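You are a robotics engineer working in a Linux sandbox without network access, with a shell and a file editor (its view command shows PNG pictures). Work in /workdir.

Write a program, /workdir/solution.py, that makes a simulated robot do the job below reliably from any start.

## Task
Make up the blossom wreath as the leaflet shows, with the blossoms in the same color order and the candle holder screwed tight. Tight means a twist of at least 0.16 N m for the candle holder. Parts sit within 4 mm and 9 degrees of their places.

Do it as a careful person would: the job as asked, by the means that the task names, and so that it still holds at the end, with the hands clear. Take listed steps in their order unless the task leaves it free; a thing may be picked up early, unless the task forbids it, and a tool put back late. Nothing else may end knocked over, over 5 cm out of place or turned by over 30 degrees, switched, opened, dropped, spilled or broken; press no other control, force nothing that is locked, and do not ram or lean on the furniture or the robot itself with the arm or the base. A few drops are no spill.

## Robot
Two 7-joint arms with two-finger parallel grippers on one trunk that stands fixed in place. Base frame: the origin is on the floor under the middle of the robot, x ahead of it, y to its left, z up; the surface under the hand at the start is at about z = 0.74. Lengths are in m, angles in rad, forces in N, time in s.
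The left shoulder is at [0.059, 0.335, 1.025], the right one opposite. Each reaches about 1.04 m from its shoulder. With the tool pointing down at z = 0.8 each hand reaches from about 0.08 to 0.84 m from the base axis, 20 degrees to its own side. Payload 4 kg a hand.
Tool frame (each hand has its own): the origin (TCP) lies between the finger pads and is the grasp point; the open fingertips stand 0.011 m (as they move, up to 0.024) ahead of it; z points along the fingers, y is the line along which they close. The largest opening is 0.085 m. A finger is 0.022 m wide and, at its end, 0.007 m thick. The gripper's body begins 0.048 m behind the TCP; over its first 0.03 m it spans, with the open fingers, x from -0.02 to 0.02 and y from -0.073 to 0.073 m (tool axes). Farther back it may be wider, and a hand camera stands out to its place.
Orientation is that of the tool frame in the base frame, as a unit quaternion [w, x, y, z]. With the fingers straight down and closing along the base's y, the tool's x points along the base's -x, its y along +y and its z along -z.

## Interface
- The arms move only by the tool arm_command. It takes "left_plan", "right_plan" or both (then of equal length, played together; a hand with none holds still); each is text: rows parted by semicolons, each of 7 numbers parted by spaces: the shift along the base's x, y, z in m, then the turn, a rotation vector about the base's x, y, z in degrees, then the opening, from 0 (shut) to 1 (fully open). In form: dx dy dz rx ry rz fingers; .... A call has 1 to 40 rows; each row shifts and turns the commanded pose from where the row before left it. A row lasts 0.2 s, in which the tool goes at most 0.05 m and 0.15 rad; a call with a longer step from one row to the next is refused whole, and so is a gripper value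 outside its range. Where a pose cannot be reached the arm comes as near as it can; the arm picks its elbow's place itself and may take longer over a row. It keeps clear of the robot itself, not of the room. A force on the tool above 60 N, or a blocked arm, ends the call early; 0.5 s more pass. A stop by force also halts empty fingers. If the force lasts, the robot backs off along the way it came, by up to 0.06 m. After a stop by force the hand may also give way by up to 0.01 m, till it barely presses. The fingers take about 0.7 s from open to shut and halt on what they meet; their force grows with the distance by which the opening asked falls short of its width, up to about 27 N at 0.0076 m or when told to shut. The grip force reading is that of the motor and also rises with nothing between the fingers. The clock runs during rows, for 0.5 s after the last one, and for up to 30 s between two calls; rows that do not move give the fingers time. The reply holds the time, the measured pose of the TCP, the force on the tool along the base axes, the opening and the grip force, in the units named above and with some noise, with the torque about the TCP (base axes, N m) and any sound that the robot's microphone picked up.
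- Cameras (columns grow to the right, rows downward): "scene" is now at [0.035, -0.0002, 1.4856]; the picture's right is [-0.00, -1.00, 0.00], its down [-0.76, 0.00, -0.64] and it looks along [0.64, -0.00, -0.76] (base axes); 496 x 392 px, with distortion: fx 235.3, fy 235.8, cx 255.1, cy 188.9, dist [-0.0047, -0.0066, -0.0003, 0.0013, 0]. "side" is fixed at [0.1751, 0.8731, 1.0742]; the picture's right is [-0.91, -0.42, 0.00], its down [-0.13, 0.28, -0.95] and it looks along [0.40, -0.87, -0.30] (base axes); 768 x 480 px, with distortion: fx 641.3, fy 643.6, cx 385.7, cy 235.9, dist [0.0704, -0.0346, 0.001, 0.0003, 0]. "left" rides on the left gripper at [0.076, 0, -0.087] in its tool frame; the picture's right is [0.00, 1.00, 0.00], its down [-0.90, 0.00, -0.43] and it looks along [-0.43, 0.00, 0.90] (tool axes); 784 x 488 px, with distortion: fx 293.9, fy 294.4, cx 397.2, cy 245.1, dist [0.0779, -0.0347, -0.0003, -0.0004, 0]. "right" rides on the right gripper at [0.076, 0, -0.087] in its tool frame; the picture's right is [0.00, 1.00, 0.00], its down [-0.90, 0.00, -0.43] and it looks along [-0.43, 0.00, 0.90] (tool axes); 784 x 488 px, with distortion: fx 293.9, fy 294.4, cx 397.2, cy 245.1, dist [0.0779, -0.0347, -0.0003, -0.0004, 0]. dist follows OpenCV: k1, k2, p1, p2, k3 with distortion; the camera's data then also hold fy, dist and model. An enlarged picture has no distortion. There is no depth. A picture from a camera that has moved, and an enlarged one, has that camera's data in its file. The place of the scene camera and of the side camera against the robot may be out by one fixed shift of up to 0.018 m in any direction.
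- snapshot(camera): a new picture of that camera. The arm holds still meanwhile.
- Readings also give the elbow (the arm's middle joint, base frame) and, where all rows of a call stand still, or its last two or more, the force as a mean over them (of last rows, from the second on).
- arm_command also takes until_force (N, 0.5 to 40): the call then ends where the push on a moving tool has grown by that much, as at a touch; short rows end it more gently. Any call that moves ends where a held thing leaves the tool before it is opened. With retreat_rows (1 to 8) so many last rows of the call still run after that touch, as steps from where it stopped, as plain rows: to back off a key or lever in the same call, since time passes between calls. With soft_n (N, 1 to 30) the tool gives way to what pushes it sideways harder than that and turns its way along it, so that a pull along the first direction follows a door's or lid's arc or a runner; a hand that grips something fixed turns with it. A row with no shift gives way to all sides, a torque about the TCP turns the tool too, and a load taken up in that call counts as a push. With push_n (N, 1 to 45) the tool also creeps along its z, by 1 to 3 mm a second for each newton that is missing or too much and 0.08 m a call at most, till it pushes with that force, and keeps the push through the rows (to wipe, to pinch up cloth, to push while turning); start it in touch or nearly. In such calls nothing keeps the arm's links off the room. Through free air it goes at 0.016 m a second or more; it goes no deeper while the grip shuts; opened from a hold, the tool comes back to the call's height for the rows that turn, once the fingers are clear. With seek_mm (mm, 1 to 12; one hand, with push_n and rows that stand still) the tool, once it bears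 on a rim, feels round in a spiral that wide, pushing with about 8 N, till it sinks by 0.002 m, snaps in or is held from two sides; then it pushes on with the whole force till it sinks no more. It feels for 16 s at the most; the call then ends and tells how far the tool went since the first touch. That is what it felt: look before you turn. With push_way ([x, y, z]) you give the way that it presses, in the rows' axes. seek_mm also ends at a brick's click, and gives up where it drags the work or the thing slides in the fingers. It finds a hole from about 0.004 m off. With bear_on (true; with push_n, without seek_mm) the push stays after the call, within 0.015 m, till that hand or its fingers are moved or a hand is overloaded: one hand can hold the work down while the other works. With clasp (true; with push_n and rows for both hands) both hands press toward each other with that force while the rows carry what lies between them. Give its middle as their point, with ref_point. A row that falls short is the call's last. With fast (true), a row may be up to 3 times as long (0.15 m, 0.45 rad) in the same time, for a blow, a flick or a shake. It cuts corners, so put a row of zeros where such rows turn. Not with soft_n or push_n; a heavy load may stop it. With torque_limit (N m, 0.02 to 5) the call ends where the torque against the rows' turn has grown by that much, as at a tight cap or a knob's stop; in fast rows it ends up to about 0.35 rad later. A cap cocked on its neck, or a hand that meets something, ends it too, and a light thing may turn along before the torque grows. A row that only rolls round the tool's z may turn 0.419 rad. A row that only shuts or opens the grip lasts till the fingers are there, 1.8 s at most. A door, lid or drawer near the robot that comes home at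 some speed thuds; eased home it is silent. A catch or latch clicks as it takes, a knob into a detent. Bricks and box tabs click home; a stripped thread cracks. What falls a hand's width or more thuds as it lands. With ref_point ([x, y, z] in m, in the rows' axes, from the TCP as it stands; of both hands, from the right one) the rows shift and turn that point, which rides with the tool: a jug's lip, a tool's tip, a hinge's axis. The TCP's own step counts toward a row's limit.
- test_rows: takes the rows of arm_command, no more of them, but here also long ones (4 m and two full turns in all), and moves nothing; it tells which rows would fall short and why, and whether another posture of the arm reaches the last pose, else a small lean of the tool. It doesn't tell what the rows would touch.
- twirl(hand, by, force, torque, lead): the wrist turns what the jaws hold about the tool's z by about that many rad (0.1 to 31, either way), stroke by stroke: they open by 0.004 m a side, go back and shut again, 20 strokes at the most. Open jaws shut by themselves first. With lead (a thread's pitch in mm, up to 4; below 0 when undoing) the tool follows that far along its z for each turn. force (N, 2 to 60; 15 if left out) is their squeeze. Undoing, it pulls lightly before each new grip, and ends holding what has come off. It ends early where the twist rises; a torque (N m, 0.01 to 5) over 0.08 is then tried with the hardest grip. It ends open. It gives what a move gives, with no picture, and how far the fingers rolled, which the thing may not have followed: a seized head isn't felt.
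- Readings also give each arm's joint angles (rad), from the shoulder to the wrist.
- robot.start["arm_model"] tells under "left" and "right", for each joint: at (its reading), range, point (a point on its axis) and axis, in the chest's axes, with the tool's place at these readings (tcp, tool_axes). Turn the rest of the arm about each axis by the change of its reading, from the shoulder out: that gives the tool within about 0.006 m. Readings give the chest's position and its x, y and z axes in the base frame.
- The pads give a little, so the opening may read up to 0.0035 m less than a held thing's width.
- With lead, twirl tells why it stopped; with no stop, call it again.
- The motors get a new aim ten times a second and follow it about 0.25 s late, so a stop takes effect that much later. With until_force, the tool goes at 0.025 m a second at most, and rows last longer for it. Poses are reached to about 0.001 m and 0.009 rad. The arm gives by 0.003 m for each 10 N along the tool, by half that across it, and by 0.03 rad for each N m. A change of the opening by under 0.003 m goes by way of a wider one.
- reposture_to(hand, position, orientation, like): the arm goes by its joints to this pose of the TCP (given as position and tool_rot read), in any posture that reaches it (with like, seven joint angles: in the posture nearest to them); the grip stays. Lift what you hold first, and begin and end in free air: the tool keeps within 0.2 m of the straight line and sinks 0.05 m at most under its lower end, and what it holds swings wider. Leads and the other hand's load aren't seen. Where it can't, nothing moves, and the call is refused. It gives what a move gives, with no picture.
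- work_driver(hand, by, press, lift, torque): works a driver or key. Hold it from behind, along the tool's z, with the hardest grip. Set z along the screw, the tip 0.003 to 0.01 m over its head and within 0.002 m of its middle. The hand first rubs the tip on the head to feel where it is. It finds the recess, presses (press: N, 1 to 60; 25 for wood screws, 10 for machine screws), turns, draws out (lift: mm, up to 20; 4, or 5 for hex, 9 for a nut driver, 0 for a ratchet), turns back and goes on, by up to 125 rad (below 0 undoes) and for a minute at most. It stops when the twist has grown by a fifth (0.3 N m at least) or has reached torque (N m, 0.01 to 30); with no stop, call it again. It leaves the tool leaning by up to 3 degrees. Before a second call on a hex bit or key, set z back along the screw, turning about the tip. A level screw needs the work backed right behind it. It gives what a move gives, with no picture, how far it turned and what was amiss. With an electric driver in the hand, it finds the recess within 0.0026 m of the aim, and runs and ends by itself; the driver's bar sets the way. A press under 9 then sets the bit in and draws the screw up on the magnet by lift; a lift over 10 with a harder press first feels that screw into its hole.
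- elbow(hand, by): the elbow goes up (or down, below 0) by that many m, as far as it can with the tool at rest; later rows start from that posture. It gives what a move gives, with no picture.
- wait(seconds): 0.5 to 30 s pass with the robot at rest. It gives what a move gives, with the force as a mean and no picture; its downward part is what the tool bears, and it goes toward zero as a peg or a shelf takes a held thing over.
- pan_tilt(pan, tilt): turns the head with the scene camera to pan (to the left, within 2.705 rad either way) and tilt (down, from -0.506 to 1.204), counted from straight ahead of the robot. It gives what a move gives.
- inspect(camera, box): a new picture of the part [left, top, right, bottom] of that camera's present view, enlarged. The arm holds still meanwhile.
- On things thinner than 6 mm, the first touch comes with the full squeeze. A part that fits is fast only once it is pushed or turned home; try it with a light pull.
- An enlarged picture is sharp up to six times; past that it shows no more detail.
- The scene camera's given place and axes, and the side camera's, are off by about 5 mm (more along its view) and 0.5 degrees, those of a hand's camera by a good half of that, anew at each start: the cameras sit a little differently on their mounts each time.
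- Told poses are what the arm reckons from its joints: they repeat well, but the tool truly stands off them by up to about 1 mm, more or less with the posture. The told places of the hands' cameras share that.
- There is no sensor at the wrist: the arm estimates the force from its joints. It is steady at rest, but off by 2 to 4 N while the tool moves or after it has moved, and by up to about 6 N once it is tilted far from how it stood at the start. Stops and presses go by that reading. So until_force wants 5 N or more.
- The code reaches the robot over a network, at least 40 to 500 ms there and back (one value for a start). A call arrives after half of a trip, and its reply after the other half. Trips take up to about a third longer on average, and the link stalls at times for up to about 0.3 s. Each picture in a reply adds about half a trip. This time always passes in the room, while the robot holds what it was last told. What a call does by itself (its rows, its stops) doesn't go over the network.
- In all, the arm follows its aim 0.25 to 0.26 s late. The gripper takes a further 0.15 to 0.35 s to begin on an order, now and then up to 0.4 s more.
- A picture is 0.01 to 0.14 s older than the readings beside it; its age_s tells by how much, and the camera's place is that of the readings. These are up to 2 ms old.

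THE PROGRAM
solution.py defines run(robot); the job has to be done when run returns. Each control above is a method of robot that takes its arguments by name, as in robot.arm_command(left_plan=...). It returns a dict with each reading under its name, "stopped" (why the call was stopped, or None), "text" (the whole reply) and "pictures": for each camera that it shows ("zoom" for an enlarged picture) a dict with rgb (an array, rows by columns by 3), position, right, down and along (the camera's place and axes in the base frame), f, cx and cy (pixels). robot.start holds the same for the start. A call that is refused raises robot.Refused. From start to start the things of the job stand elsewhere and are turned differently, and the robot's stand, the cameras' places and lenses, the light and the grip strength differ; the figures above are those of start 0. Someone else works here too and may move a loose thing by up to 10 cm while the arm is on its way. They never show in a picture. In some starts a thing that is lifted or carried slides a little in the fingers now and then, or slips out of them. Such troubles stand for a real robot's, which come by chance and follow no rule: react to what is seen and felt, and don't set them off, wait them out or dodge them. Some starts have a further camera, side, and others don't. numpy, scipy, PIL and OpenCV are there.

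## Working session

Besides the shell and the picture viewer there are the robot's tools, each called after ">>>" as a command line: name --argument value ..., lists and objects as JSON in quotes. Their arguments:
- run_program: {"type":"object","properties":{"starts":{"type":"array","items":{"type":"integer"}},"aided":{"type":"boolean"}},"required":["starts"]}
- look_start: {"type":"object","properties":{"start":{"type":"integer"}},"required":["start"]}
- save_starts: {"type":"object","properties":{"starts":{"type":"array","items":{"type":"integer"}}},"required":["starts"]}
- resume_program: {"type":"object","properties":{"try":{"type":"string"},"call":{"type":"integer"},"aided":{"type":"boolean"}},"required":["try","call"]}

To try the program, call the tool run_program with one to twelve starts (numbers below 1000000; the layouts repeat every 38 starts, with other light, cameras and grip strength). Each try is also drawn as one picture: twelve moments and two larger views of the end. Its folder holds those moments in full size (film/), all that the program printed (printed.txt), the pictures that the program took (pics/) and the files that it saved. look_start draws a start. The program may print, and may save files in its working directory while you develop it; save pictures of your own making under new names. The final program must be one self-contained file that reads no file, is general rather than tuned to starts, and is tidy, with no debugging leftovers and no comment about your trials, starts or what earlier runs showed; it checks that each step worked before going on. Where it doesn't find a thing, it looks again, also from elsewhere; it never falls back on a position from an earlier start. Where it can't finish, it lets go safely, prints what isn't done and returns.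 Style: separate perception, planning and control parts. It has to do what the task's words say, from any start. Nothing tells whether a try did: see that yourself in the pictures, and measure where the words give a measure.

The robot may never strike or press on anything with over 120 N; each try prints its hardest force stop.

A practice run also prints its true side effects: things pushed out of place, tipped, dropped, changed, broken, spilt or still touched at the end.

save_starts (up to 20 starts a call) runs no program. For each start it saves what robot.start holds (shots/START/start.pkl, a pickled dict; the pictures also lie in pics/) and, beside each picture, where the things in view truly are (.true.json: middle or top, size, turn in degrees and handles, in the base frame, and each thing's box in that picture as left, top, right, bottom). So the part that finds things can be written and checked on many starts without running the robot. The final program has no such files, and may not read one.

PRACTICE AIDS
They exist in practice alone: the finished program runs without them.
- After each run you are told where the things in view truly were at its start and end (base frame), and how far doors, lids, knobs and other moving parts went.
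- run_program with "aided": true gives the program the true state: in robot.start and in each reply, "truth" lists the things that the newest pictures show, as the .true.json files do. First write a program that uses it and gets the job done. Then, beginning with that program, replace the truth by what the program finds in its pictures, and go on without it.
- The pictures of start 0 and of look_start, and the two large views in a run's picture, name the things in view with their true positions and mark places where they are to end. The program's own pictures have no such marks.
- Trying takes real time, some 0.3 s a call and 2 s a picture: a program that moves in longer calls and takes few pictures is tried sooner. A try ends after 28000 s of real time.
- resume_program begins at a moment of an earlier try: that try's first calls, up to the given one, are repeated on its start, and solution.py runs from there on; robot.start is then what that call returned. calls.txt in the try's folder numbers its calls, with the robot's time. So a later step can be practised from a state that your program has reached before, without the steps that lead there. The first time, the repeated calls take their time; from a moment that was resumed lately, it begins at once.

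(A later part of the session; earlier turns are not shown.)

```bash
cd /workdir && cat build.sh && wc -l src/*.py dev/hook.py && cat src/00_head.py src/10_shapes.py
```

```text
#!/bin/bash
# usage: build.sh [extra python lines]
cd /workdir; for f in runs/*/state.pkl; do [ -f $f ] && cp -n $f data/state$(dirname $f | sed 's/.*start//').pkl; done
for f in src/*.py; do cat $f; echo; echo; done | sed -e :a -e '/^\n*$/{$d;N;ba' -e '}' > solution.py
if [ "$1" != final ]; then cat dev/hook.py >> solution.py; printf '%s\n' "$@" >> solution.py; fi
python -m py_compile solution.py
   118 src/00_head.py
   244 src/10_shapes.py
   273 src/20_vision.py
    43 src/25_base.py
   342 src/30_finding.py
    39 src/35_leaflet.py
    36 src/37_terrain.py
    53 src/38_closeup.py
    94 src/40_kinematics.py
   113 src/45_paths.py
   323 src/50_plan.py
   138 src/60_arm.py
   319 src/70_hand.py
   215 src/80_job.py
   119 dev/hook.py
  2469 total
"""Makes up the blossom wreath kit with a two-armed robot.

The file has five parts: geometry helpers, the kit's shapes, perception,
planning and control. Lengths are in m, angles in rad, poses are 4 x 4 matrices.
"""
from copy import copy
from dataclasses import dataclass
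from functools import lru_cache
from itertools import combinations, islice, product

import cv2
import numpy as np
from scipy.optimize import least_squares
from scipy.spatial.distance import cdist
from scipy.spatial.transform import Rotation

# =============================================================================
# Geometry helpers
# =============================================================================

MM = 0.001
DEG = np.pi / 180
UP = np.array([0.0, 0.0, 1.0])


def unit(v):
    v = np.asarray(v, float)
    return v / np.maximum(np.linalg.norm(v, axis=-1, keepdims=True), 1e-12)


def turn(rotvec):
    return cv2.Rodrigues(np.array(rotvec, float))[0]


def rotvec(rotation):
    return Rotation.from_matrix(rotation).as_rotvec()


def make_pose(position=(0, 0, 0), rotation=np.eye(3)):
    pose = np.eye(4)
    pose[:3, :3], pose[:3, 3] = rotation, position
    return pose


def inverse(pose):
    return make_pose(-pose[:3, :3].T @ pose[:3, 3], pose[:3, :3].T)


def apply(pose, points):
    return np.asarray(points) @ pose[:3, :3].T + pose[:3, 3]


def shifted(pose, shift):
    return make_pose(pose[:3, 3] + shift, pose[:3, :3])


def nudged(pose, step):
    """The pose shifted by step[:3] and turned about its origin by step[3:]."""
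    return make_pose(pose[:3, 3] + step[:3], turn(step[3:]) @ pose[:3, :3])


def step_between(start, end):
    return np.r_[end[:3, 3] - start[:3, 3], rotvec(end[:3, :3] @ start[:3, :3].T)]


def spun(pose, angle):
    """The pose turned about its own z."""
    return pose @ make_pose(rotation=turn(UP * angle))


def upended(pose, height):
    """The pose turned upside down about the point at that height on its z."""
    return pose @ make_pose(2 * height * UP, turn([np.pi, 0, 0]))


def heading(angle):
    angle = np.asarray(angle, float)
    return np.stack([np.cos(angle), np.sin(angle), np.zeros_like(angle)], -1)


def azimuth(v):
    return np.arctan2(v[1], v[0])


def wrap(angle, period=2 * np.pi):
    return (angle + period / 2) % period - period / 2


def angle_between(a, b):
    return np.arctan2(np.linalg.norm(np.cross(a, b)), np.dot(a, b))


def swing(a, b):
    """The least rotation that takes direction a to direction b."""
    return turn(unit(np.cross(a, b) + [1e-11, 0, 0]) * angle_between(a, b))


def tilt_of(pose):
    return angle_between(pose[:3, 2], UP)


def levelled(pose):
    return make_pose(pose[:3, 3], swing(pose[:3, 2], UP) @ pose[:3, :3])


def roll_between(start, end):
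    """The turn about a pose's z that is left once that axis is swung into place."""
    rest = (swing(start[:3, 2], end[:3, 2]) @ start[:3, :3]).T @ end[:3, :3]
    return np.arctan2(rest[1, 0], rest[0, 0])


def flat_distance(a, b):
    return np.linalg.norm((np.asarray(a) - b)[..., :2], axis=-1)


def pointing_down(yaw):
    """Tool axes with the fingers down and the hand camera toward yaw."""
    return np.c_[heading(yaw), heading(yaw - np.pi / 2), -UP]
# =============================================================================
# The kit's shapes
#
# contours(eye) gives, in the shape's own frame, points on its edges, their
# tangents and whether each is seen from eye. faint is the contrast at which
# one of its edges counts half, hulls are point sets whose convex hulls
# together cover the shape, and skin are points that show the shape's colour.
# =============================================================================


def joined(pieces):
    return tuple(np.concatenate(column) for column in zip(*pieces))


def arc(radius, z, count, start=0.0, end=2 * np.pi):
    angles = start + (np.arange(count) + 0.5) / count * (end - start)
    return radius * heading(angles) + z * UP, heading(angles + np.pi / 2)


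def line(start, end, count):
    shares = (np.arange(count)[:, None] + 0.5) / count
    return start + shares * (end - start), np.tile(unit(end - start), (count, 1))


class Turned:
    """A solid of revolution, in mm.

    bands are its slices (z0, z1, outer radius at z0 and at z1, inner radius),
    the main one first; rims are the circles (radius, z) that show as edges.
    """

    def __init__(self, bands, rims, spacing=2.0, faint=0.06, opaque=True):
        self.bands, self.spacing = np.array(bands) * MM, spacing * MM
        self.skin = arc(0.8 * self.bands[0, 2], self.bands[0, :2].mean(), 24)[0]
        self.rim_z, self.rim_radii = self.bands[0, 1], [r for r in self.bands[0, 3:] if r]
        self.rims = joined(arc(r * MM, z * MM, int(2 * np.pi * r / spacing) + 1) for r, z in rims)
        self.faint, self.opaque = faint, opaque
        self.radius, self.height = self.bands[:, 2:4].max(), self.bands[:, 1].max()
        self.hulls = [np.r_[arc(r0, z0, 16)[0], arc(r1, z1, 16)[0]] for z0, z1, r0, r1, _ in self.bands]

    def contours(self, eye):
        pieces = [self.rims]
        for z0, z1, r0, r1, _ in self.bands:
            cosine = (r0 + (r1 - r0) * (eye[2] - z0) / (z1 - z0)) / (np.hypot(*eye[:2]) + 1e-9)
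            for side in (-1, 1):
                way = heading(azimuth(eye) + side * np.arccos(np.clip(cosine, -1, 1)))
                points, tangents = line(r0 * way + z0 * UP, r1 * way + z1 * UP,
                                        int((z1 - z0) / self.spacing + 0.5))
                pieces.append((points, tangents * (abs(cosine) < 0.9)))
        points, tangents = joined(pieces)
        return points, tangents, tangents.any(1) & ~self.hides(points, eye)

    def hides(self, points, eye):
        hidden = np.zeros(len(points), bool)
        if self.opaque:
            steps = np.linspace(0.15, 1, 24) ** 2 * np.hypot(2 * self.radius, self.height)
            way = points[:, None] + unit(eye - points)[:, None] * steps[:, None]
            r, z = np.hypot(way[..., 0], way[..., 1]), way[..., 2]
            for z0, z1, r0, r1, inner in self.bands:
                outer = r0 + (r1 - r0) * (z - z0) / (z1 - z0)
                hidden |= np.any((z > z0) & (z < z1) & (r >= inner) & (r < outer - 0.03 * MM), 1)
        return hidden


class Pick(Turned):
    """A stem and a knob with a crown of petals or leaves between them.

    crown is a list of closed or open polylines along the crown's outer edge.
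    """

    def __init__(self, bands, rims, crown):
        super().__init__(bands, rims, spacing=1.2, faint=0.08)
        self.edge = np.concatenate(crown)
        self.rims = joined([(self.edge, np.concatenate([unit(np.gradient(c, axis=0)) for c in crown])), self.rims])
        self.rim_z, self.rim_radii = self.edge[:, 2].mean(), [flat_distance(self.edge, 0).mean()]
        self.reach = flat_distance(self.edge, 0).max()
        self.hulls += [np.r_[c, [self.bands[2, 1] * UP]] for c in crown]
        self.skin = self.edge[::4] * [0.75, 0.75, 1]

    def contours(self, eye):
        points, tangents, seen = super().contours(eye)
        share = (self.rim_z - points[:, 2]) / (eye[2] - points[:, 2] + 1e-9)
        behind = (share > 0) & (flat_distance(points + share[:, None] * (eye - points), 0) < self.reach)
        behind[:len(self.edge)] = False
        return points, tangents, seen & ~behind


class Wire:
    """A shape whose contours are seen from anywhere above it."""

    faint = 0.08

    def __init__(self, pieces, hulls=(), skin=()):
        self.points, self.tangents = joined(pieces)
        self.hulls, self.skin = hulls, skin

    def contours(self, eye):
        return self.points, self.tangents, np.ones(len(self.points), bool)


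class Group:
    """Shapes that stand in fixed poses against each other."""

    faint = 0.08

    def __init__(self, members):
        self.members = members

    def contours(self, eye):
        pieces = []
        for shape, pose in self.members:
            points, tangents, seen = shape.contours(apply(inverse(pose), eye))
            pieces.append((apply(pose, points), tangents @ pose[:3, :3].T, seen))
        return joined(pieces)


BASE_RADIUS, BASE_THICKNESS = 135 * MM, 14 * MM
RING_INNER, RING_MIDDLE, RING_HEIGHT = 92 * MM, 113.5 * MM, 18 * MM
STEM_LENGTH = 16 * MM

# The edge of a blossom's petals, every 3 degrees: its radius and its height, in mm.
PETAL_RADII = (
    25.7, 26.4, 26.7, 26.6, 26.5, 26.3, 26.4, 26.4, 26.3, 26.2, 25.8, 25.1, 24.8, 25.7, 26.2,
    26.5, 26.6, 26.7, 26.7, 26.7, 26.9, 27.0, 26.7, 26.4, 26.1, 26.9, 27.1, 26.9, 26.6, 26.4,
    26.4, 26.4, 26.4, 26.2, 25.8, 25.2, 24.5, 25.3, 25.6, 25.8, 25.9, 25.9, 25.8, 26.0, 26.1,
    26.0, 25.9, 25.3, 25.2, 25.8, 26.0, 25.9, 25.9, 25.8, 25.8, 25.8, 25.7, 25.5, 25.4, 24.9,
    24.1, 24.8, 25.4, 25.8, 25.9, 26.0, 26.0, 26.0, 26.1, 26.2, 26.2, 25.9, 25.5, 25.4, 26.0,
    26.2, 26.1, 26.0, 26.0, 25.9, 26.1, 26.0, 25.9, 25.5, 25.0, 24.8, 25.5, 25.9, 26.2, 26.3,
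    26.3, 26.3, 26.4, 26.5, 26.6, 26.4, 25.9, 25.5, 26.2, 26.4, 26.5, 26.4, 26.2, 26.2, 26.3,
    26.2, 26.0, 25.7, 25.3, 25.6, 26.0, 26.3, 26.4, 26.4, 26.4, 26.4, 26.6, 26.6, 26.5, 26.0,
)
PETAL_HEIGHTS = (
    32.2, 32.9, 33.0, 32.7, 32.3, 32.0, 32.3, 32.3, 32.4, 32.5, 32.5, 32.3, 31.5, 31.7, 32.0,
    32.0, 32.2, 32.2, 32.4, 32.5, 32.7, 32.5, 32.1, 31.6, 31.7, 31.7, 32.6, 33.2, 33.2, 33.1,
    33.2, 33.3, 33.3, 33.3, 33.2, 33.0, 32.5, 31.2, 31.4, 31.5, 31.6, 31.6, 31.7, 31.6, 31.3,
    31.4, 31.7, 32.2, 32.5, 32.8, 32.7, 32.3, 31.9, 31.9, 32.0, 32.2, 32.4, 32.5, 32.3, 32.2,
    32.0, 30.8, 30.9, 31.0, 31.1, 31.2, 31.3, 31.2, 31.2, 31.2, 31.6, 32.1, 32.4, 32.5, 32.5,
    32.1, 31.8, 31.8, 32.0, 32.1, 32.2, 32.3, 32.4, 32.4, 32.3, 31.0, 30.9, 31.1, 31.2, 31.3,
    31.4, 31.5, 31.5, 31.3, 31.4, 31.9, 32.2, 32.5, 32.7, 32.4, 32.1, 31.9, 31.9, 32.1, 32.2,
    32.3, 32.3, 32.3, 31.5, 31.4, 31.7, 31.8, 32.0, 32.0, 32.1, 32.1, 31.7, 31.3, 31.5, 31.8,
)
# Half of a leaf's edge from stalk to tip (x, y, z in mm), and each leaf's turn in degrees and its stretch.
LEAF_EDGE = ((9, 3.3, 19.1), (11, 4.9, 19.6), (13, 6.4, 20.3), (16, 8.2, 21.0), (19, 9.5, 21.6), (22, 9.8, 22.0),
             (25, 9.2, 22.1), (28, 7.6, 22.0), (31, 5.0, 21.7), (33, 3.0, 21.4), (34.7, 0.0, 20.8))
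LEAVES = ((1.1, 1.006), (72.1, 1.001), (144.0, 1.003), (217.4, 1.019), (289.0, 1.029))


class Quarter(Wire):
    """A ring quarter: the origin is under its middle eyelet, x points outward. Only its top shows the eyelets."""

    def __init__(self):
        top = RING_HEIGHT * UP - RING_MIDDLE * heading(0)

        def circles(angles, radius):
            points, tangents = arc(radius * MM, 0, 16)
            return joined((points + RING_MIDDLE * heading(angle * DEG), tangents) for angle in angles)

        pieces = [arc(RING_INNER, 0, 36, -44 * DEG, 44 * DEG), arc(BASE_RADIUS, 0, 44, -44 * DEG, 44 * DEG)]
        pieces += [line(RING_INNER * way, BASE_RADIUS * way, 10) for way in heading([-44.53 * DEG, 44.53 * DEG])]
        pieces += [circles((-15, 15), 4.4), circles((-30, 0, 30), 3.05), circles((-30, 0, 30), 6.0)]
        hulls = [np.array([top + r * heading((start + a) * DEG) - z * UP
                           for r in (RING_INNER, BASE_RADIUS) for a in (0, 7.5, 15) for z in (0, RING_HEIGHT)])
                 for start in range(-45, 45, 15)]
        skin = np.concatenate([arc(RING_MIDDLE + r * MM, 0, 14, -43 * DEG, 43 * DEG)[0] for r in (-15, 15)])
        super().__init__([(points + top, tangents) for points, tangents in pieces], hulls, skin + top)
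        self.eyelets = circles((-30, 0, 30), 4.7)[0] + top

    def contours(self, eye):
        points, tangents, seen = super().contours(eye)
        from_below = eye[2] < RING_HEIGHT / 2
        seen[-len(self.eyelets):] = not from_below
        return points - from_below * RING_HEIGHT * UP, tangents, seen


def leaf_edges():
    half = np.array([np.interp(np.linspace(0, 10, 17), range(11), column) for column in zip(*LEAF_EDGE)]).T
    leaf = np.r_[half[:-1] * [1, -1, 1], half[::-1]] * MM
    return [leaf * [stretch, 1, 1] @ turn(UP * angle * DEG).T for angle, stretch in LEAVES]


def petal_edge():
    return (heading(np.arange(120) * 3 * DEG) * np.c_[PETAL_RADII].T + np.outer(PETAL_HEIGHTS, UP)) * MM


STEM = [(0, 2, 1.8, 2.9, 0), (2, 16, 2.9, 2.9, 0)]
SHAPES = {
    "quarter": Quarter(),
    "dish": Turned([(0, 11.4, 30, 30, 27), (0, 3, 27.1, 27.1, 3.4)],
                   [(30, 11.4), (29.4, 12), (27.6, 12), (27, 11.4), (30, 0.6), (4, 3), (3.35, 0)]),
    "holder": Turned([(15, 32.4, 21, 21, 18), (11, 15, 11, 21, 0), (0, 11, 11, 11, 0)],
                     [(20.4, 33), (18.6, 33), (21, 15), (18, 18), (11, 11), (11, 0.5)]),
    "candle": Turned([(0, 58.5, 17, 17, 0), (58.5, 60, 17, 16, 0), (60, 68, 2, 4.4, 0), (68, 80, 4.4, 0.5, 0)],
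                     [(17, 1), (16, 60)]),
    "glass": Turned([(0, 114, 26.2, 26.2, 23.2)], [(26.2, 114), (23.2, 114), (26.2, 0), (23.2, 0)],
                    faint=0.03, opaque=False),
    "leaf": Pick(STEM + [(16, 20, 8, 8, 0), (20, 24, 5.5, 6.85, 0), (24, 34, 6.85, 6.85, 0), (34, 38, 6.85, 4, 0)],
                 [(4, 38), (1.8, 0)], leaf_edges()),
    "blossom": Pick(STEM + [(16, 26, 8, 8, 0), (28, 41, 6.2, 6.2, 0), (41, 44, 6.2, 4, 0)],
                    [(4, 44), (1.8, 0)], [petal_edge()]),
}
PEG = Turned([(0, 14.4, 4, 4, 0), (14.4, 17.4, 4, 2.4, 0)], [(4, 0), (2.4, 17.4)])
STUD = Turned([(0, 11, 3, 3, 0), (11, 13, 3, 2, 0)], [(3, 0), (2, 13)])
STUD_END = Turned([(3, 11, 3, 3, 0), (11, 13, 3, 2, 0)], [(3, 11), (2, 13)], spacing=0.8)
BASE_RIM = Wire([arc(BASE_RADIUS, -1.6 * MM, 100)])


def peg_poses(quarter):
    """Poses on the base, whose origin is the middle of its top face."""
    return [make_pose(RING_MIDDLE * heading((90 * quarter + angle) * DEG)) for angle in (30, 60)]


BARE_BASE = Group([(BASE_RIM, np.eye(4)), (STUD, np.eye(4))]
                  + [(PEG, pose) for quarter in range(4) for pose in peg_poses(quarter)])

WIDEST = 85 * MM


def fingertip_depth(opening):
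    """How far ahead of the TCP the fingertips stand; they swing on an arc."""
    return np.sqrt((57.15 * MM) ** 2 - (opening / 2 - 5.8 * MM) ** 2) - 33 * MM


def box_corners(low, high):
    return np.stack(np.meshgrid(*zip(low, high)), -1).reshape(-1, 3)


def finger_hulls(opening):
    """The pads, the finger ends and the links behind them, in the tool frame."""
    y, tip = opening / 2 / MM, fingertip_depth(opening) / MM
    hulls = [box_corners((-11.5, y, tip - 38), (11.5, y + 7.5, tip)),
             np.r_[box_corners((-8, y + 7, tip - 4), (8, y + 9, tip - 3)),
                   box_corners((-14, y + 4, tip - 48), (14, y + 20, tip - 36))],
             np.r_[box_corners((-19, y + 3, tip - 60), (19, y + 31, tip - 42)),
                   box_corners((-20, 6, -85), (20, 52 + y / 2, -65))]]
    return [hull * [MM, side * MM, MM] for hull in hulls for side in (-1, 1)]


# The palm, the wrist, the camera on its bracket and the two housings on the wrist.
PALM = box_corners((-37, -40, -150), (37, 40, -62)) * MM
HAND_HULLS = [PALM,
              box_corners((-44, -44, -350), (44, 44, -150)) * MM,
              box_corners((30, -20, -125), (103, 20, -77)) * MM,
              box_corners((30, -47, -170), (80, 47, -135)) * MM,
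              box_corners((-56, -20, -120), (-30, 20, -75)) * MM]
```

```bash
cd /workdir && cat src/80_job.py dev/hook.py
```

```text
# =============================================================================
# Control: the whole job
# =============================================================================

TRIES = 9


class Job:
    def __init__(self, robot):
        self.link, self.table = Link(robot), Table()
        self.hands = [Hand(Arm(self.link, name), self.table) for name in ("left", "right")]
        self.steps, self.surveys = [], 0

    def undone(self):
        return [step for step in self.steps if not any(part.seat is step.seat for part in self.table.parts)]

    def hand_for(self, place):
        return self.hands[int(place[1] < self.table.middle[1])]

    def other(self, hand):
        return self.hands[self.hands[0] is hand]

    def alone(self, hand):
        """Gets the other hand out of this one's way."""
        self.other(hand).park()
        return hand

    def persist(self, aim, action, *arguments):
        """Tries an action till it works."""
        for _ in range(TRIES):
            try:
                for hand in self.hands:
                    hand.recover()
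                return action(*arguments)
            except Trouble as trouble:
                print(f"Trying to {aim}: {trouble}")
        raise Stuck(f"all tries to {aim} have failed")

    # ----- finding things

    def locate_base(self):
        """Finds the base roughly, with the head turned or the hands moved aside if need be."""
        pan, tilt = self.link.robot.start["head pan, tilt"]
        for aside in (0.4, -0.4, 0):
            base = find_base([self.link.view(camera) for camera in ("scene", "left", "right")], STRAIGHT_AHEAD[2])
            if base.support > 0.33:
                return self.table.set_base(base.pose)
            self.link.call("pan_tilt", pan=pan + aside, tilt=tilt)
            for hand in self.hands:
                hand.park()
        raise Stuck("the base is not to be seen")

    def read_leaflet(self, views):
        """Finds the leaflet and reads the order of the colours, with the scene camera or else with a hand's."""
        table = self.table
        for hand in self.hands:
            hand.park()
        scene = self.link.view("scene")
        table.leaflet = find_leaflet(scene, views, table.base).pose
        corners, plan = apply(table.leaflet, LEAFLET_CORNERS), apply(table.leaflet, PLAN_MIDDLE)
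        picture = self.link.enlarge("scene", scene, corners)
        colours = read_eyelet_colours(View(picture, told_pose(picture)), table.leaflet)
        if colours is None:
            hand = self.hand_for(plan)
            view = hand.view_from(plan + [-0.2, 0, 0.3], plan, -hand.arm.side * 90 * DEG, corners)
            colours = read_eyelet_colours(view, table.leaflet)
        if colours is None:
            raise Trouble("the leaflet can't be read")
        self.steps = steps_of_leaflet(colours)

    def study_table(self):
        """Calibrates the cameras, reads the leaflet, and finds the parts and what else is in the way."""
        table, halves, levels = self.table, [], []
        self.locate_base()
        for hand in self.hands:
            levels.append(self.alone(hand).calibrate())
            halves.append(hand.survey(SURVEYS[0]))
        table.base[2, 3] = np.mean(levels)
        for hand, level in zip(self.hands, levels):
            hand.arm.mount[2, 3] += level - table.base[2, 3]
        self.read_leaflet(halves[0][:4] + halves[1][:4])
        views, area = halves[0] + halves[1], table.area(table.middle, (0.3, 0.56))
        find_parts(table.missing(), table.known(), views, area)
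        table.terrain = map_terrain(views, area, table.base, table.leaflet, table.known())
        self.settle_doubts()
        self.search_table()

    def search_table(self):
        """Looks over the whole table for the parts that are missing."""
        table = self.table
        if table.missing():
            self.surveys += 1
            places = SURVEYS[self.surveys % len(SURVEYS)]
            views = [view for hand in self.hands for view in self.alone(hand).survey(places)]
            find_parts(table.missing(), table.known(), views, table.area(table.middle, (0.32, 0.6)))
            self.settle_doubts()

    def search_round(self, part, places, radius):
        """Looks anew for a part within a radius of some places."""
        table = self.table
        views = [view for place in places for view in self.alone(self.hand_for(place)).views_round(place, radius)]
        part.pose = None
        area = table.area(np.mean(places, 0), np.ptp(places, axis=0)[:2] / 2 + radius)
        find_parts([part], table.known(), views, area)

    def settle_doubts(self):
        """Takes a closer look at each part that was not plain to see."""
        for part in self.table.known():
            if part.doubtful:
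                self.search_round(part, [part.middle], 0.12 if part.kind in ("quarter", "glass") else 0.07)
                part.doubtful = False

    def search_lost(self):
        """Looks for lost parts along the way on which they were lost, and then everywhere."""
        while self.table.lost:
            part, (start, end) = self.table.lost.popitem()
            self.search_round(part, np.linspace(start, end, round(flat_distance(start, end) / 0.14) + 1), 0.18)
            self.settle_doubts()
            if part.pose is None:
                self.search_table()

    # ----- putting the wreath together

    def handiest(self, step):
        """The best part for a step, with a hand, a grip and its width; the grip is None if there is none."""
        table = self.table
        for _ in range(2 * len(SURVEYS)):
            if not table.loose(step):
                self.search_table()
        if not table.loose(step):
            raise Stuck(f"no {step} is to be seen")
        options = [(part, hand, *hand.planner(part).taking(part.pose, step.seat))
                   for part in table.loose(step) for hand in self.hands
                   if hand.arm.side * (part.middle - table.middle)[1] > -0.1]
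        return min(options, key=lambda each: each[4] + 0.5 * (each[1] is not self.hand_for(each[0].middle)))[:4]

    def fetch(self, step):
        """Takes a part for a step, after laying it anew if it lies badly. Gives the hand that holds it."""
        for round_ in range(4):
            part, hand, grip, width = self.handiest(step)
            if grip is not None:
                self.alone(hand).take(part, grip, width)
                return hand
            move = hand.planner(part).laying_anew(step.seat) if round_ else None
            if move is None:
                self.table.lose(part)
            else:
                self.alone(hand).take(part, *move[:2])
                hand.set_down(move[2])
            self.search_lost()
        raise Trouble(f"the {step} can't be gripped as it lies")

    def screw_on(self, holder, seat):
        """One hand keeps the base from turning while the other screws the holder tight."""
        worker, helper = sorted(self.hands, key=lambda hand: hand.parked)
        worker.come_onto(holder, seat)
        try:
            helper.hold_base_down()
            turned = worker.screw_home()
        finally:
            helper.rise(0.03)
            helper.park()
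            worker.let_go()
        worker.examine(holder)
        proud = (inverse(self.table.base @ seat) @ holder.pose)[2, 3]
        if min(proud, THREAD_LENGTH - turned / (2 * np.pi) * PITCH) > THREAD_LENGTH / 2:
            worker.come_onto(holder, seat)
            worker.arm.twirl(-turned - np.pi, 2 * TIGHT)
            worker.let_go()
            raise Trouble("the holder jammed on its thread")

    def do(self, step):
        """Does what is left to do of a step."""
        table = self.table

        def sitting():
            return [part for part in table.loose(step) if table.sits(part, step.seat)]

        holding = [hand for hand in self.hands if hand.held]
        if not holding:
            self.search_lost()
        if holding or not sitting():
            hand = self.alone(holding[0]) if holding else self.fetch(step)
            if tilt_of(hand.grip) < 90 * DEG and step.kind in UNDERSIDES:
                giver, hand = hand, self.other(hand)
                hand.take_over(giver, step.seat)
            hand.put(step)
        if not sitting():
            raise Trouble(f"the {step} does not sit right")
        part = sitting()[0]
        if step.kind == "holder":
            self.screw_on(part, step.seat)
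        part.seat = step.seat

    def clear_hands(self):
        for hand in self.hands:
            try:
                if hand.held:
                    hand.set_down(hand.source)
                hand.park()
            except Trouble as trouble:
                print(f"The {hand.arm.name} hand is not clear: {trouble}")


def run(robot):
    job = Job(robot)
    try:
        job.persist("study the table", job.study_table)
        for step in job.steps:
            job.persist(f"seat the {step}", job.do, step)
    except Stuck as reason:
        print(f"Stopped: {reason}")
    job.clear_hands()
    undone = ", ".join(map(str, job.undone())) if job.steps else "the whole wreath"
    print(f"Not done: {undone}" if undone else "The wreath is made up.")

# ---------------- development hook ----------------
import os as _os, pickle as _pk, re as _re, time as _time
np.set_printoptions(suppress=True, linewidth=200)
_S = int(_re.search(r'start(\d+)', _os.getcwd()).group(1)) if 'start' in _os.getcwd() else -1
_log = open('log.txt', 'w', buffering=1); _n = [0]
def log(*a): print(*a, file=_log)
_call = Link.call
def _logged(self, tool, **k):
    _n[0] += 1
    r = _call(self, tool, **k)
    h = k.get('hand') or ('left' if 'left_plan' in k else 'right' if 'right_plan' in k else None)
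    if h and 'clock' in r:
        opt = {a: b for a, b in k.items() if 'plan' not in a and a not in ('hand', 'like', 'orientation', 'position')}
        extra = [l for l in r['text'].split('\n') if not _re.match(r'(left_|right_|clock|chest|head|left joints|right joints)', l) and l.strip()]
        log(f"#{_n[0]} t{r['clock']:.1f} {h[0]} {tool if tool != 'arm_command' else k[h + '_plan'].count(';') + 1} {opt or ''} p{(np.array(r[h + '_position']) * 1000).round(1)} F{np.round(r[h + '_contact_force'], 1)} o{r[h + '_opening'] * 1000:.1f} g{r[h + '_gripper_force']:.0f}", ' | '.join(extra).replace(': the force on the tool changed by as much as was asked','').replace('; the commanded pose now lies on the row\'s line, as far along as the tool got','')[:400])
        _pk.dump((_n[0], tool, k, h, {a: r[a] for a in r if a.startswith(h)}), _moves); _moves.flush()
    if tool == 'inspect' and r.get('truth'): _truth[:] = r['truth']
    return r
_truth = []; _moves = open("moves.bin", "wb")
Link.call = _logged
def _draw(view, items, name):
    im = view.rgb.copy(); im[view.clear == 0] = im[view.clear == 0] * 0.7
    for k, (shape, pose) in enumerate(items):
        for u in outline(view, shape, pose)[2]: cv2.circle(im, tuple((u * 16).astype(int)), 12, (255, 0, 0) if k == 0 else (0, 0, 255), -1, cv2.LINE_AA, 4)
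    cv2.imwrite(f'{_n[0]:04d}_{name}.jpg', im[..., ::-1], [cv2.IMWRITE_JPEG_QUALITY, 88])
_fits = []
_best_of = best_of
def best_of(fits):
    f = _best_of(fits); _fits.append(f); return f
def _wrap(name, get):
    f = globals()[name]
    def g(*a):
        shape, pose, view, label = get(*a); t = _time.process_time(); _fits.clear(); r = f(*a)
        fit = _fits[-1]
        log(f"   {name} #{_n[0]} {label} sup {fit.support:.2f} d{(step_between(pose, fit.pose) / [MM, MM, MM, DEG, DEG, DEG]).round(1)} tilt {tilt_of(fit.pose) / DEG:.1f} at {(fit.pose[:3, 3] / MM).round(1)} {'NONE' if r is None else ''} {_time.process_time() - t:.1f}s")
        key = {'dish': 'collar', 'holder': 'socket', 'glass': 'chimney', '': 'base'}.get(label.split(' ')[-1], label.split(' ')[-1])
        T = sorted([x for x in _truth if key in x['name'] or (key == 'chimney' and 'glass' in x['name'])], key=lambda x: np.linalg.norm(np.array(x['centre']) - fit.pose[:3, 3]))
        if T: log(f"      true {(np.array(T[0]['centre'][:2]) / MM).round()} foot {T[0]['foot_top_z'][0] / MM:.0f} tilt {T[0]['tilt']} yaw {T[0]['yaw']}")
        _draw(view, [(shape, fit.pose)], name[6:])
        v = copy(view); v.smoothed = {}; v.rgb = None; v.clear = np.packbits(v.clear)
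        _pk.dump((label, pose, fit.pose, v.__dict__, [x for x in a if isinstance(x, np.ndarray)]), open(f'{_n[0]:04d}_{name[6:]}.pkl', 'wb'))
        return r
    globals()[name] = g
_wrap('sight_lying', lambda p, v: (p.shape, p.pose, v, str(p)))
_wrap('sight_held', lambda p, t, v: (p.shape, p.pose, v, str(p)))
_wrap('sight_fixed', lambda s, p, v, n: (s, p, v, ''))
_study = Job.study_table
def _cached(self):
    f = f'/workdir/data/state{_S}.pkl'; T = self.table
    if CACHE and _os.path.exists(f):
        T.base, T.middle, T.leaflet, T.terrain, poses, steps, arms = _pk.load(open(f, 'rb'))
        for p, q in zip(T.parts, poses): p.pose = q
        self.steps = [Step(s[0],'dark green' if s[0]=='leaf' else s[1],s[2]) for s in steps]
        for h, a in zip(self.hands, arms): h.arm.mount, h.arm.balance = a
    else:
        _study(self)
        _pk.dump((T.base, T.middle, T.leaflet, T.terrain, [p.pose for p in T.parts], [(s.kind, s.colour, s.seat) for s in self.steps], [(h.arm.mount, h.arm.balance) for h in self.hands]), open('state.pkl', 'wb'))
    for p in T.parts: log(p, None if p.pose is None else ((p.pose[:3, 3] / MM).round(1), round(tilt_of(p.pose) / DEG)))
    self.steps = KEEP(self.steps)
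Job.study_table = _cached
CACHE = True
KEEP = lambda steps: steps
_init = Job.__init__
def _resumable(self, robot):
    if 'left' not in robot.start.get('pictures', {}):
        s = _pk.load(open(f'/workdir/shots/{_S}/start.pkl', 'rb')); robot.start['pictures'] = s['pictures']; robot.start['arm_model'] = s['arm_model']
    _init(self, robot)
Job.__init__ = _resumable
_find_parts = find_parts
def find_parts(sought, known, views, area):
    t = _time.process_time(); _conf.clear(); r = _find_parts(sought, known, views, area)
    log(f"   find #{_n[0]} {len(views)} views {_time.process_time() - t:.0f}s", [(str(p), None if p.pose is None else (round(tilt_of(p.pose) / DEG), (p.middle / MM).round().tolist(), round(max(f.support for f in _conf if f.pose is p.pose), 2))) for p in sought if len(sought) < 5 or p.doubtful or p.pose is None])
    V = []
    for v in views: v = copy(v); v.smoothed = {}; v.rgb = cv2.imencode('.png', v.rgb)[1]; v.clear = np.packbits(v.clear); V.append(v.__dict__)
    _pk.dump(([p.__dict__ for p in sought], [p.__dict__ for p in known], V, area.__dict__, list(_truth)), open(f'{_n[0]:04d}_find.pkl', 'wb'))
    return r
_conf = []; _confirm = confirm
def confirm(*a): _conf.append(_confirm(*a)); return _conf[-1]
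_line_up = Hand.line_up; _dropped = []; _rng = np.random.default_rng(int(_time.time()))
def _dropping(self, step):
    if step not in _dropped and DROP(step):
        _dropped.append(step); arm = self.arm; tool = self.planner(self.held).placing(shifted(step.seat, 2 * MM * UP), self.grip)
        path = None if tool is None else self.route(arm.joints, arm.aim, self.lookout(step, tool))[0]
        if path:
            k = _rng.integers(len(path)); arm.run(path[:k]); arm.width = self.girth + 8 * MM; arm.run(path[k:k + 9], rest=2); arm.set_width(self.girth - 12 * MM, 2); raise Trouble('test drop')
    _dropped.append(step); return _line_up(self, step)
Hand.line_up = _dropping
DROP = lambda step: False
_print = print
def print(*a, **k):
    if 'file' not in k: _print('>>>', *a, file=_log)
    if 'test drop' not in str(a) or 'file' in k: _print(*a, **k)
FLIP = lambda step: False
_do = Job.do; _flipped = []
def _flipping(self, step):
    global hand_on, centred
    if step not in _flipped and FLIP(step):
        _flipped.append(step); hand = self.fetch(step); part = hand.held; other = self.other(hand); h, w = UNDERSIDES[step.kind]; H = HANDLING[step.kind]
        keep = hand_on, Planner.placing, H.width, centred; centred = lambda s, m, R: keep[3](s, m, R @ turn([np.pi, 0, 0]))
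        hand_on = lambda *a: upended(np.eye(4), h) @ keep[0](*a); Planner.placing = lambda *a: np.eye(4); H.width = w
        try: other.take_over(hand, step.seat)
        finally: hand_on, Planner.placing, H.width, centred = keep
        P = other.planner(part); T = []
        if step.kind == 'quarter': T = [upended(self.table.base @ shifted(step.seat, -0.8 * step.seat[:3, 3] + 0.0 * UP), h) @ other.grip]; T = [shifted(T[0], 0.018 * UP)]
        else:
            for b in range(0, 360, 45):
                for a in range(0, 360, 30):
                    spot = self.table.base[:3, 3] + 0.058 * heading(b * DEG); rest = centred(part.shape, spot, turn(UP * a * DEG) @ turn([np.pi, 0, 0])); rest[2, 3] = spot[2] + shape_cloud(part.kind)[:, 2].max() + 0.001; T.append(rest @ other.grip)
        other.set_down(P.best(T, w + PLAY))
    return _do(self, step)
Job.do = _flipping
_persist = Job.persist; SKIP = False
def _skipping(self, aim, *a):
    try: return _persist(self, aim, *a)
    except Stuck as e:
        if not SKIP: raise
        print('SKIPPED', e); self.clear_hands()
Job.persist = _skipping
```

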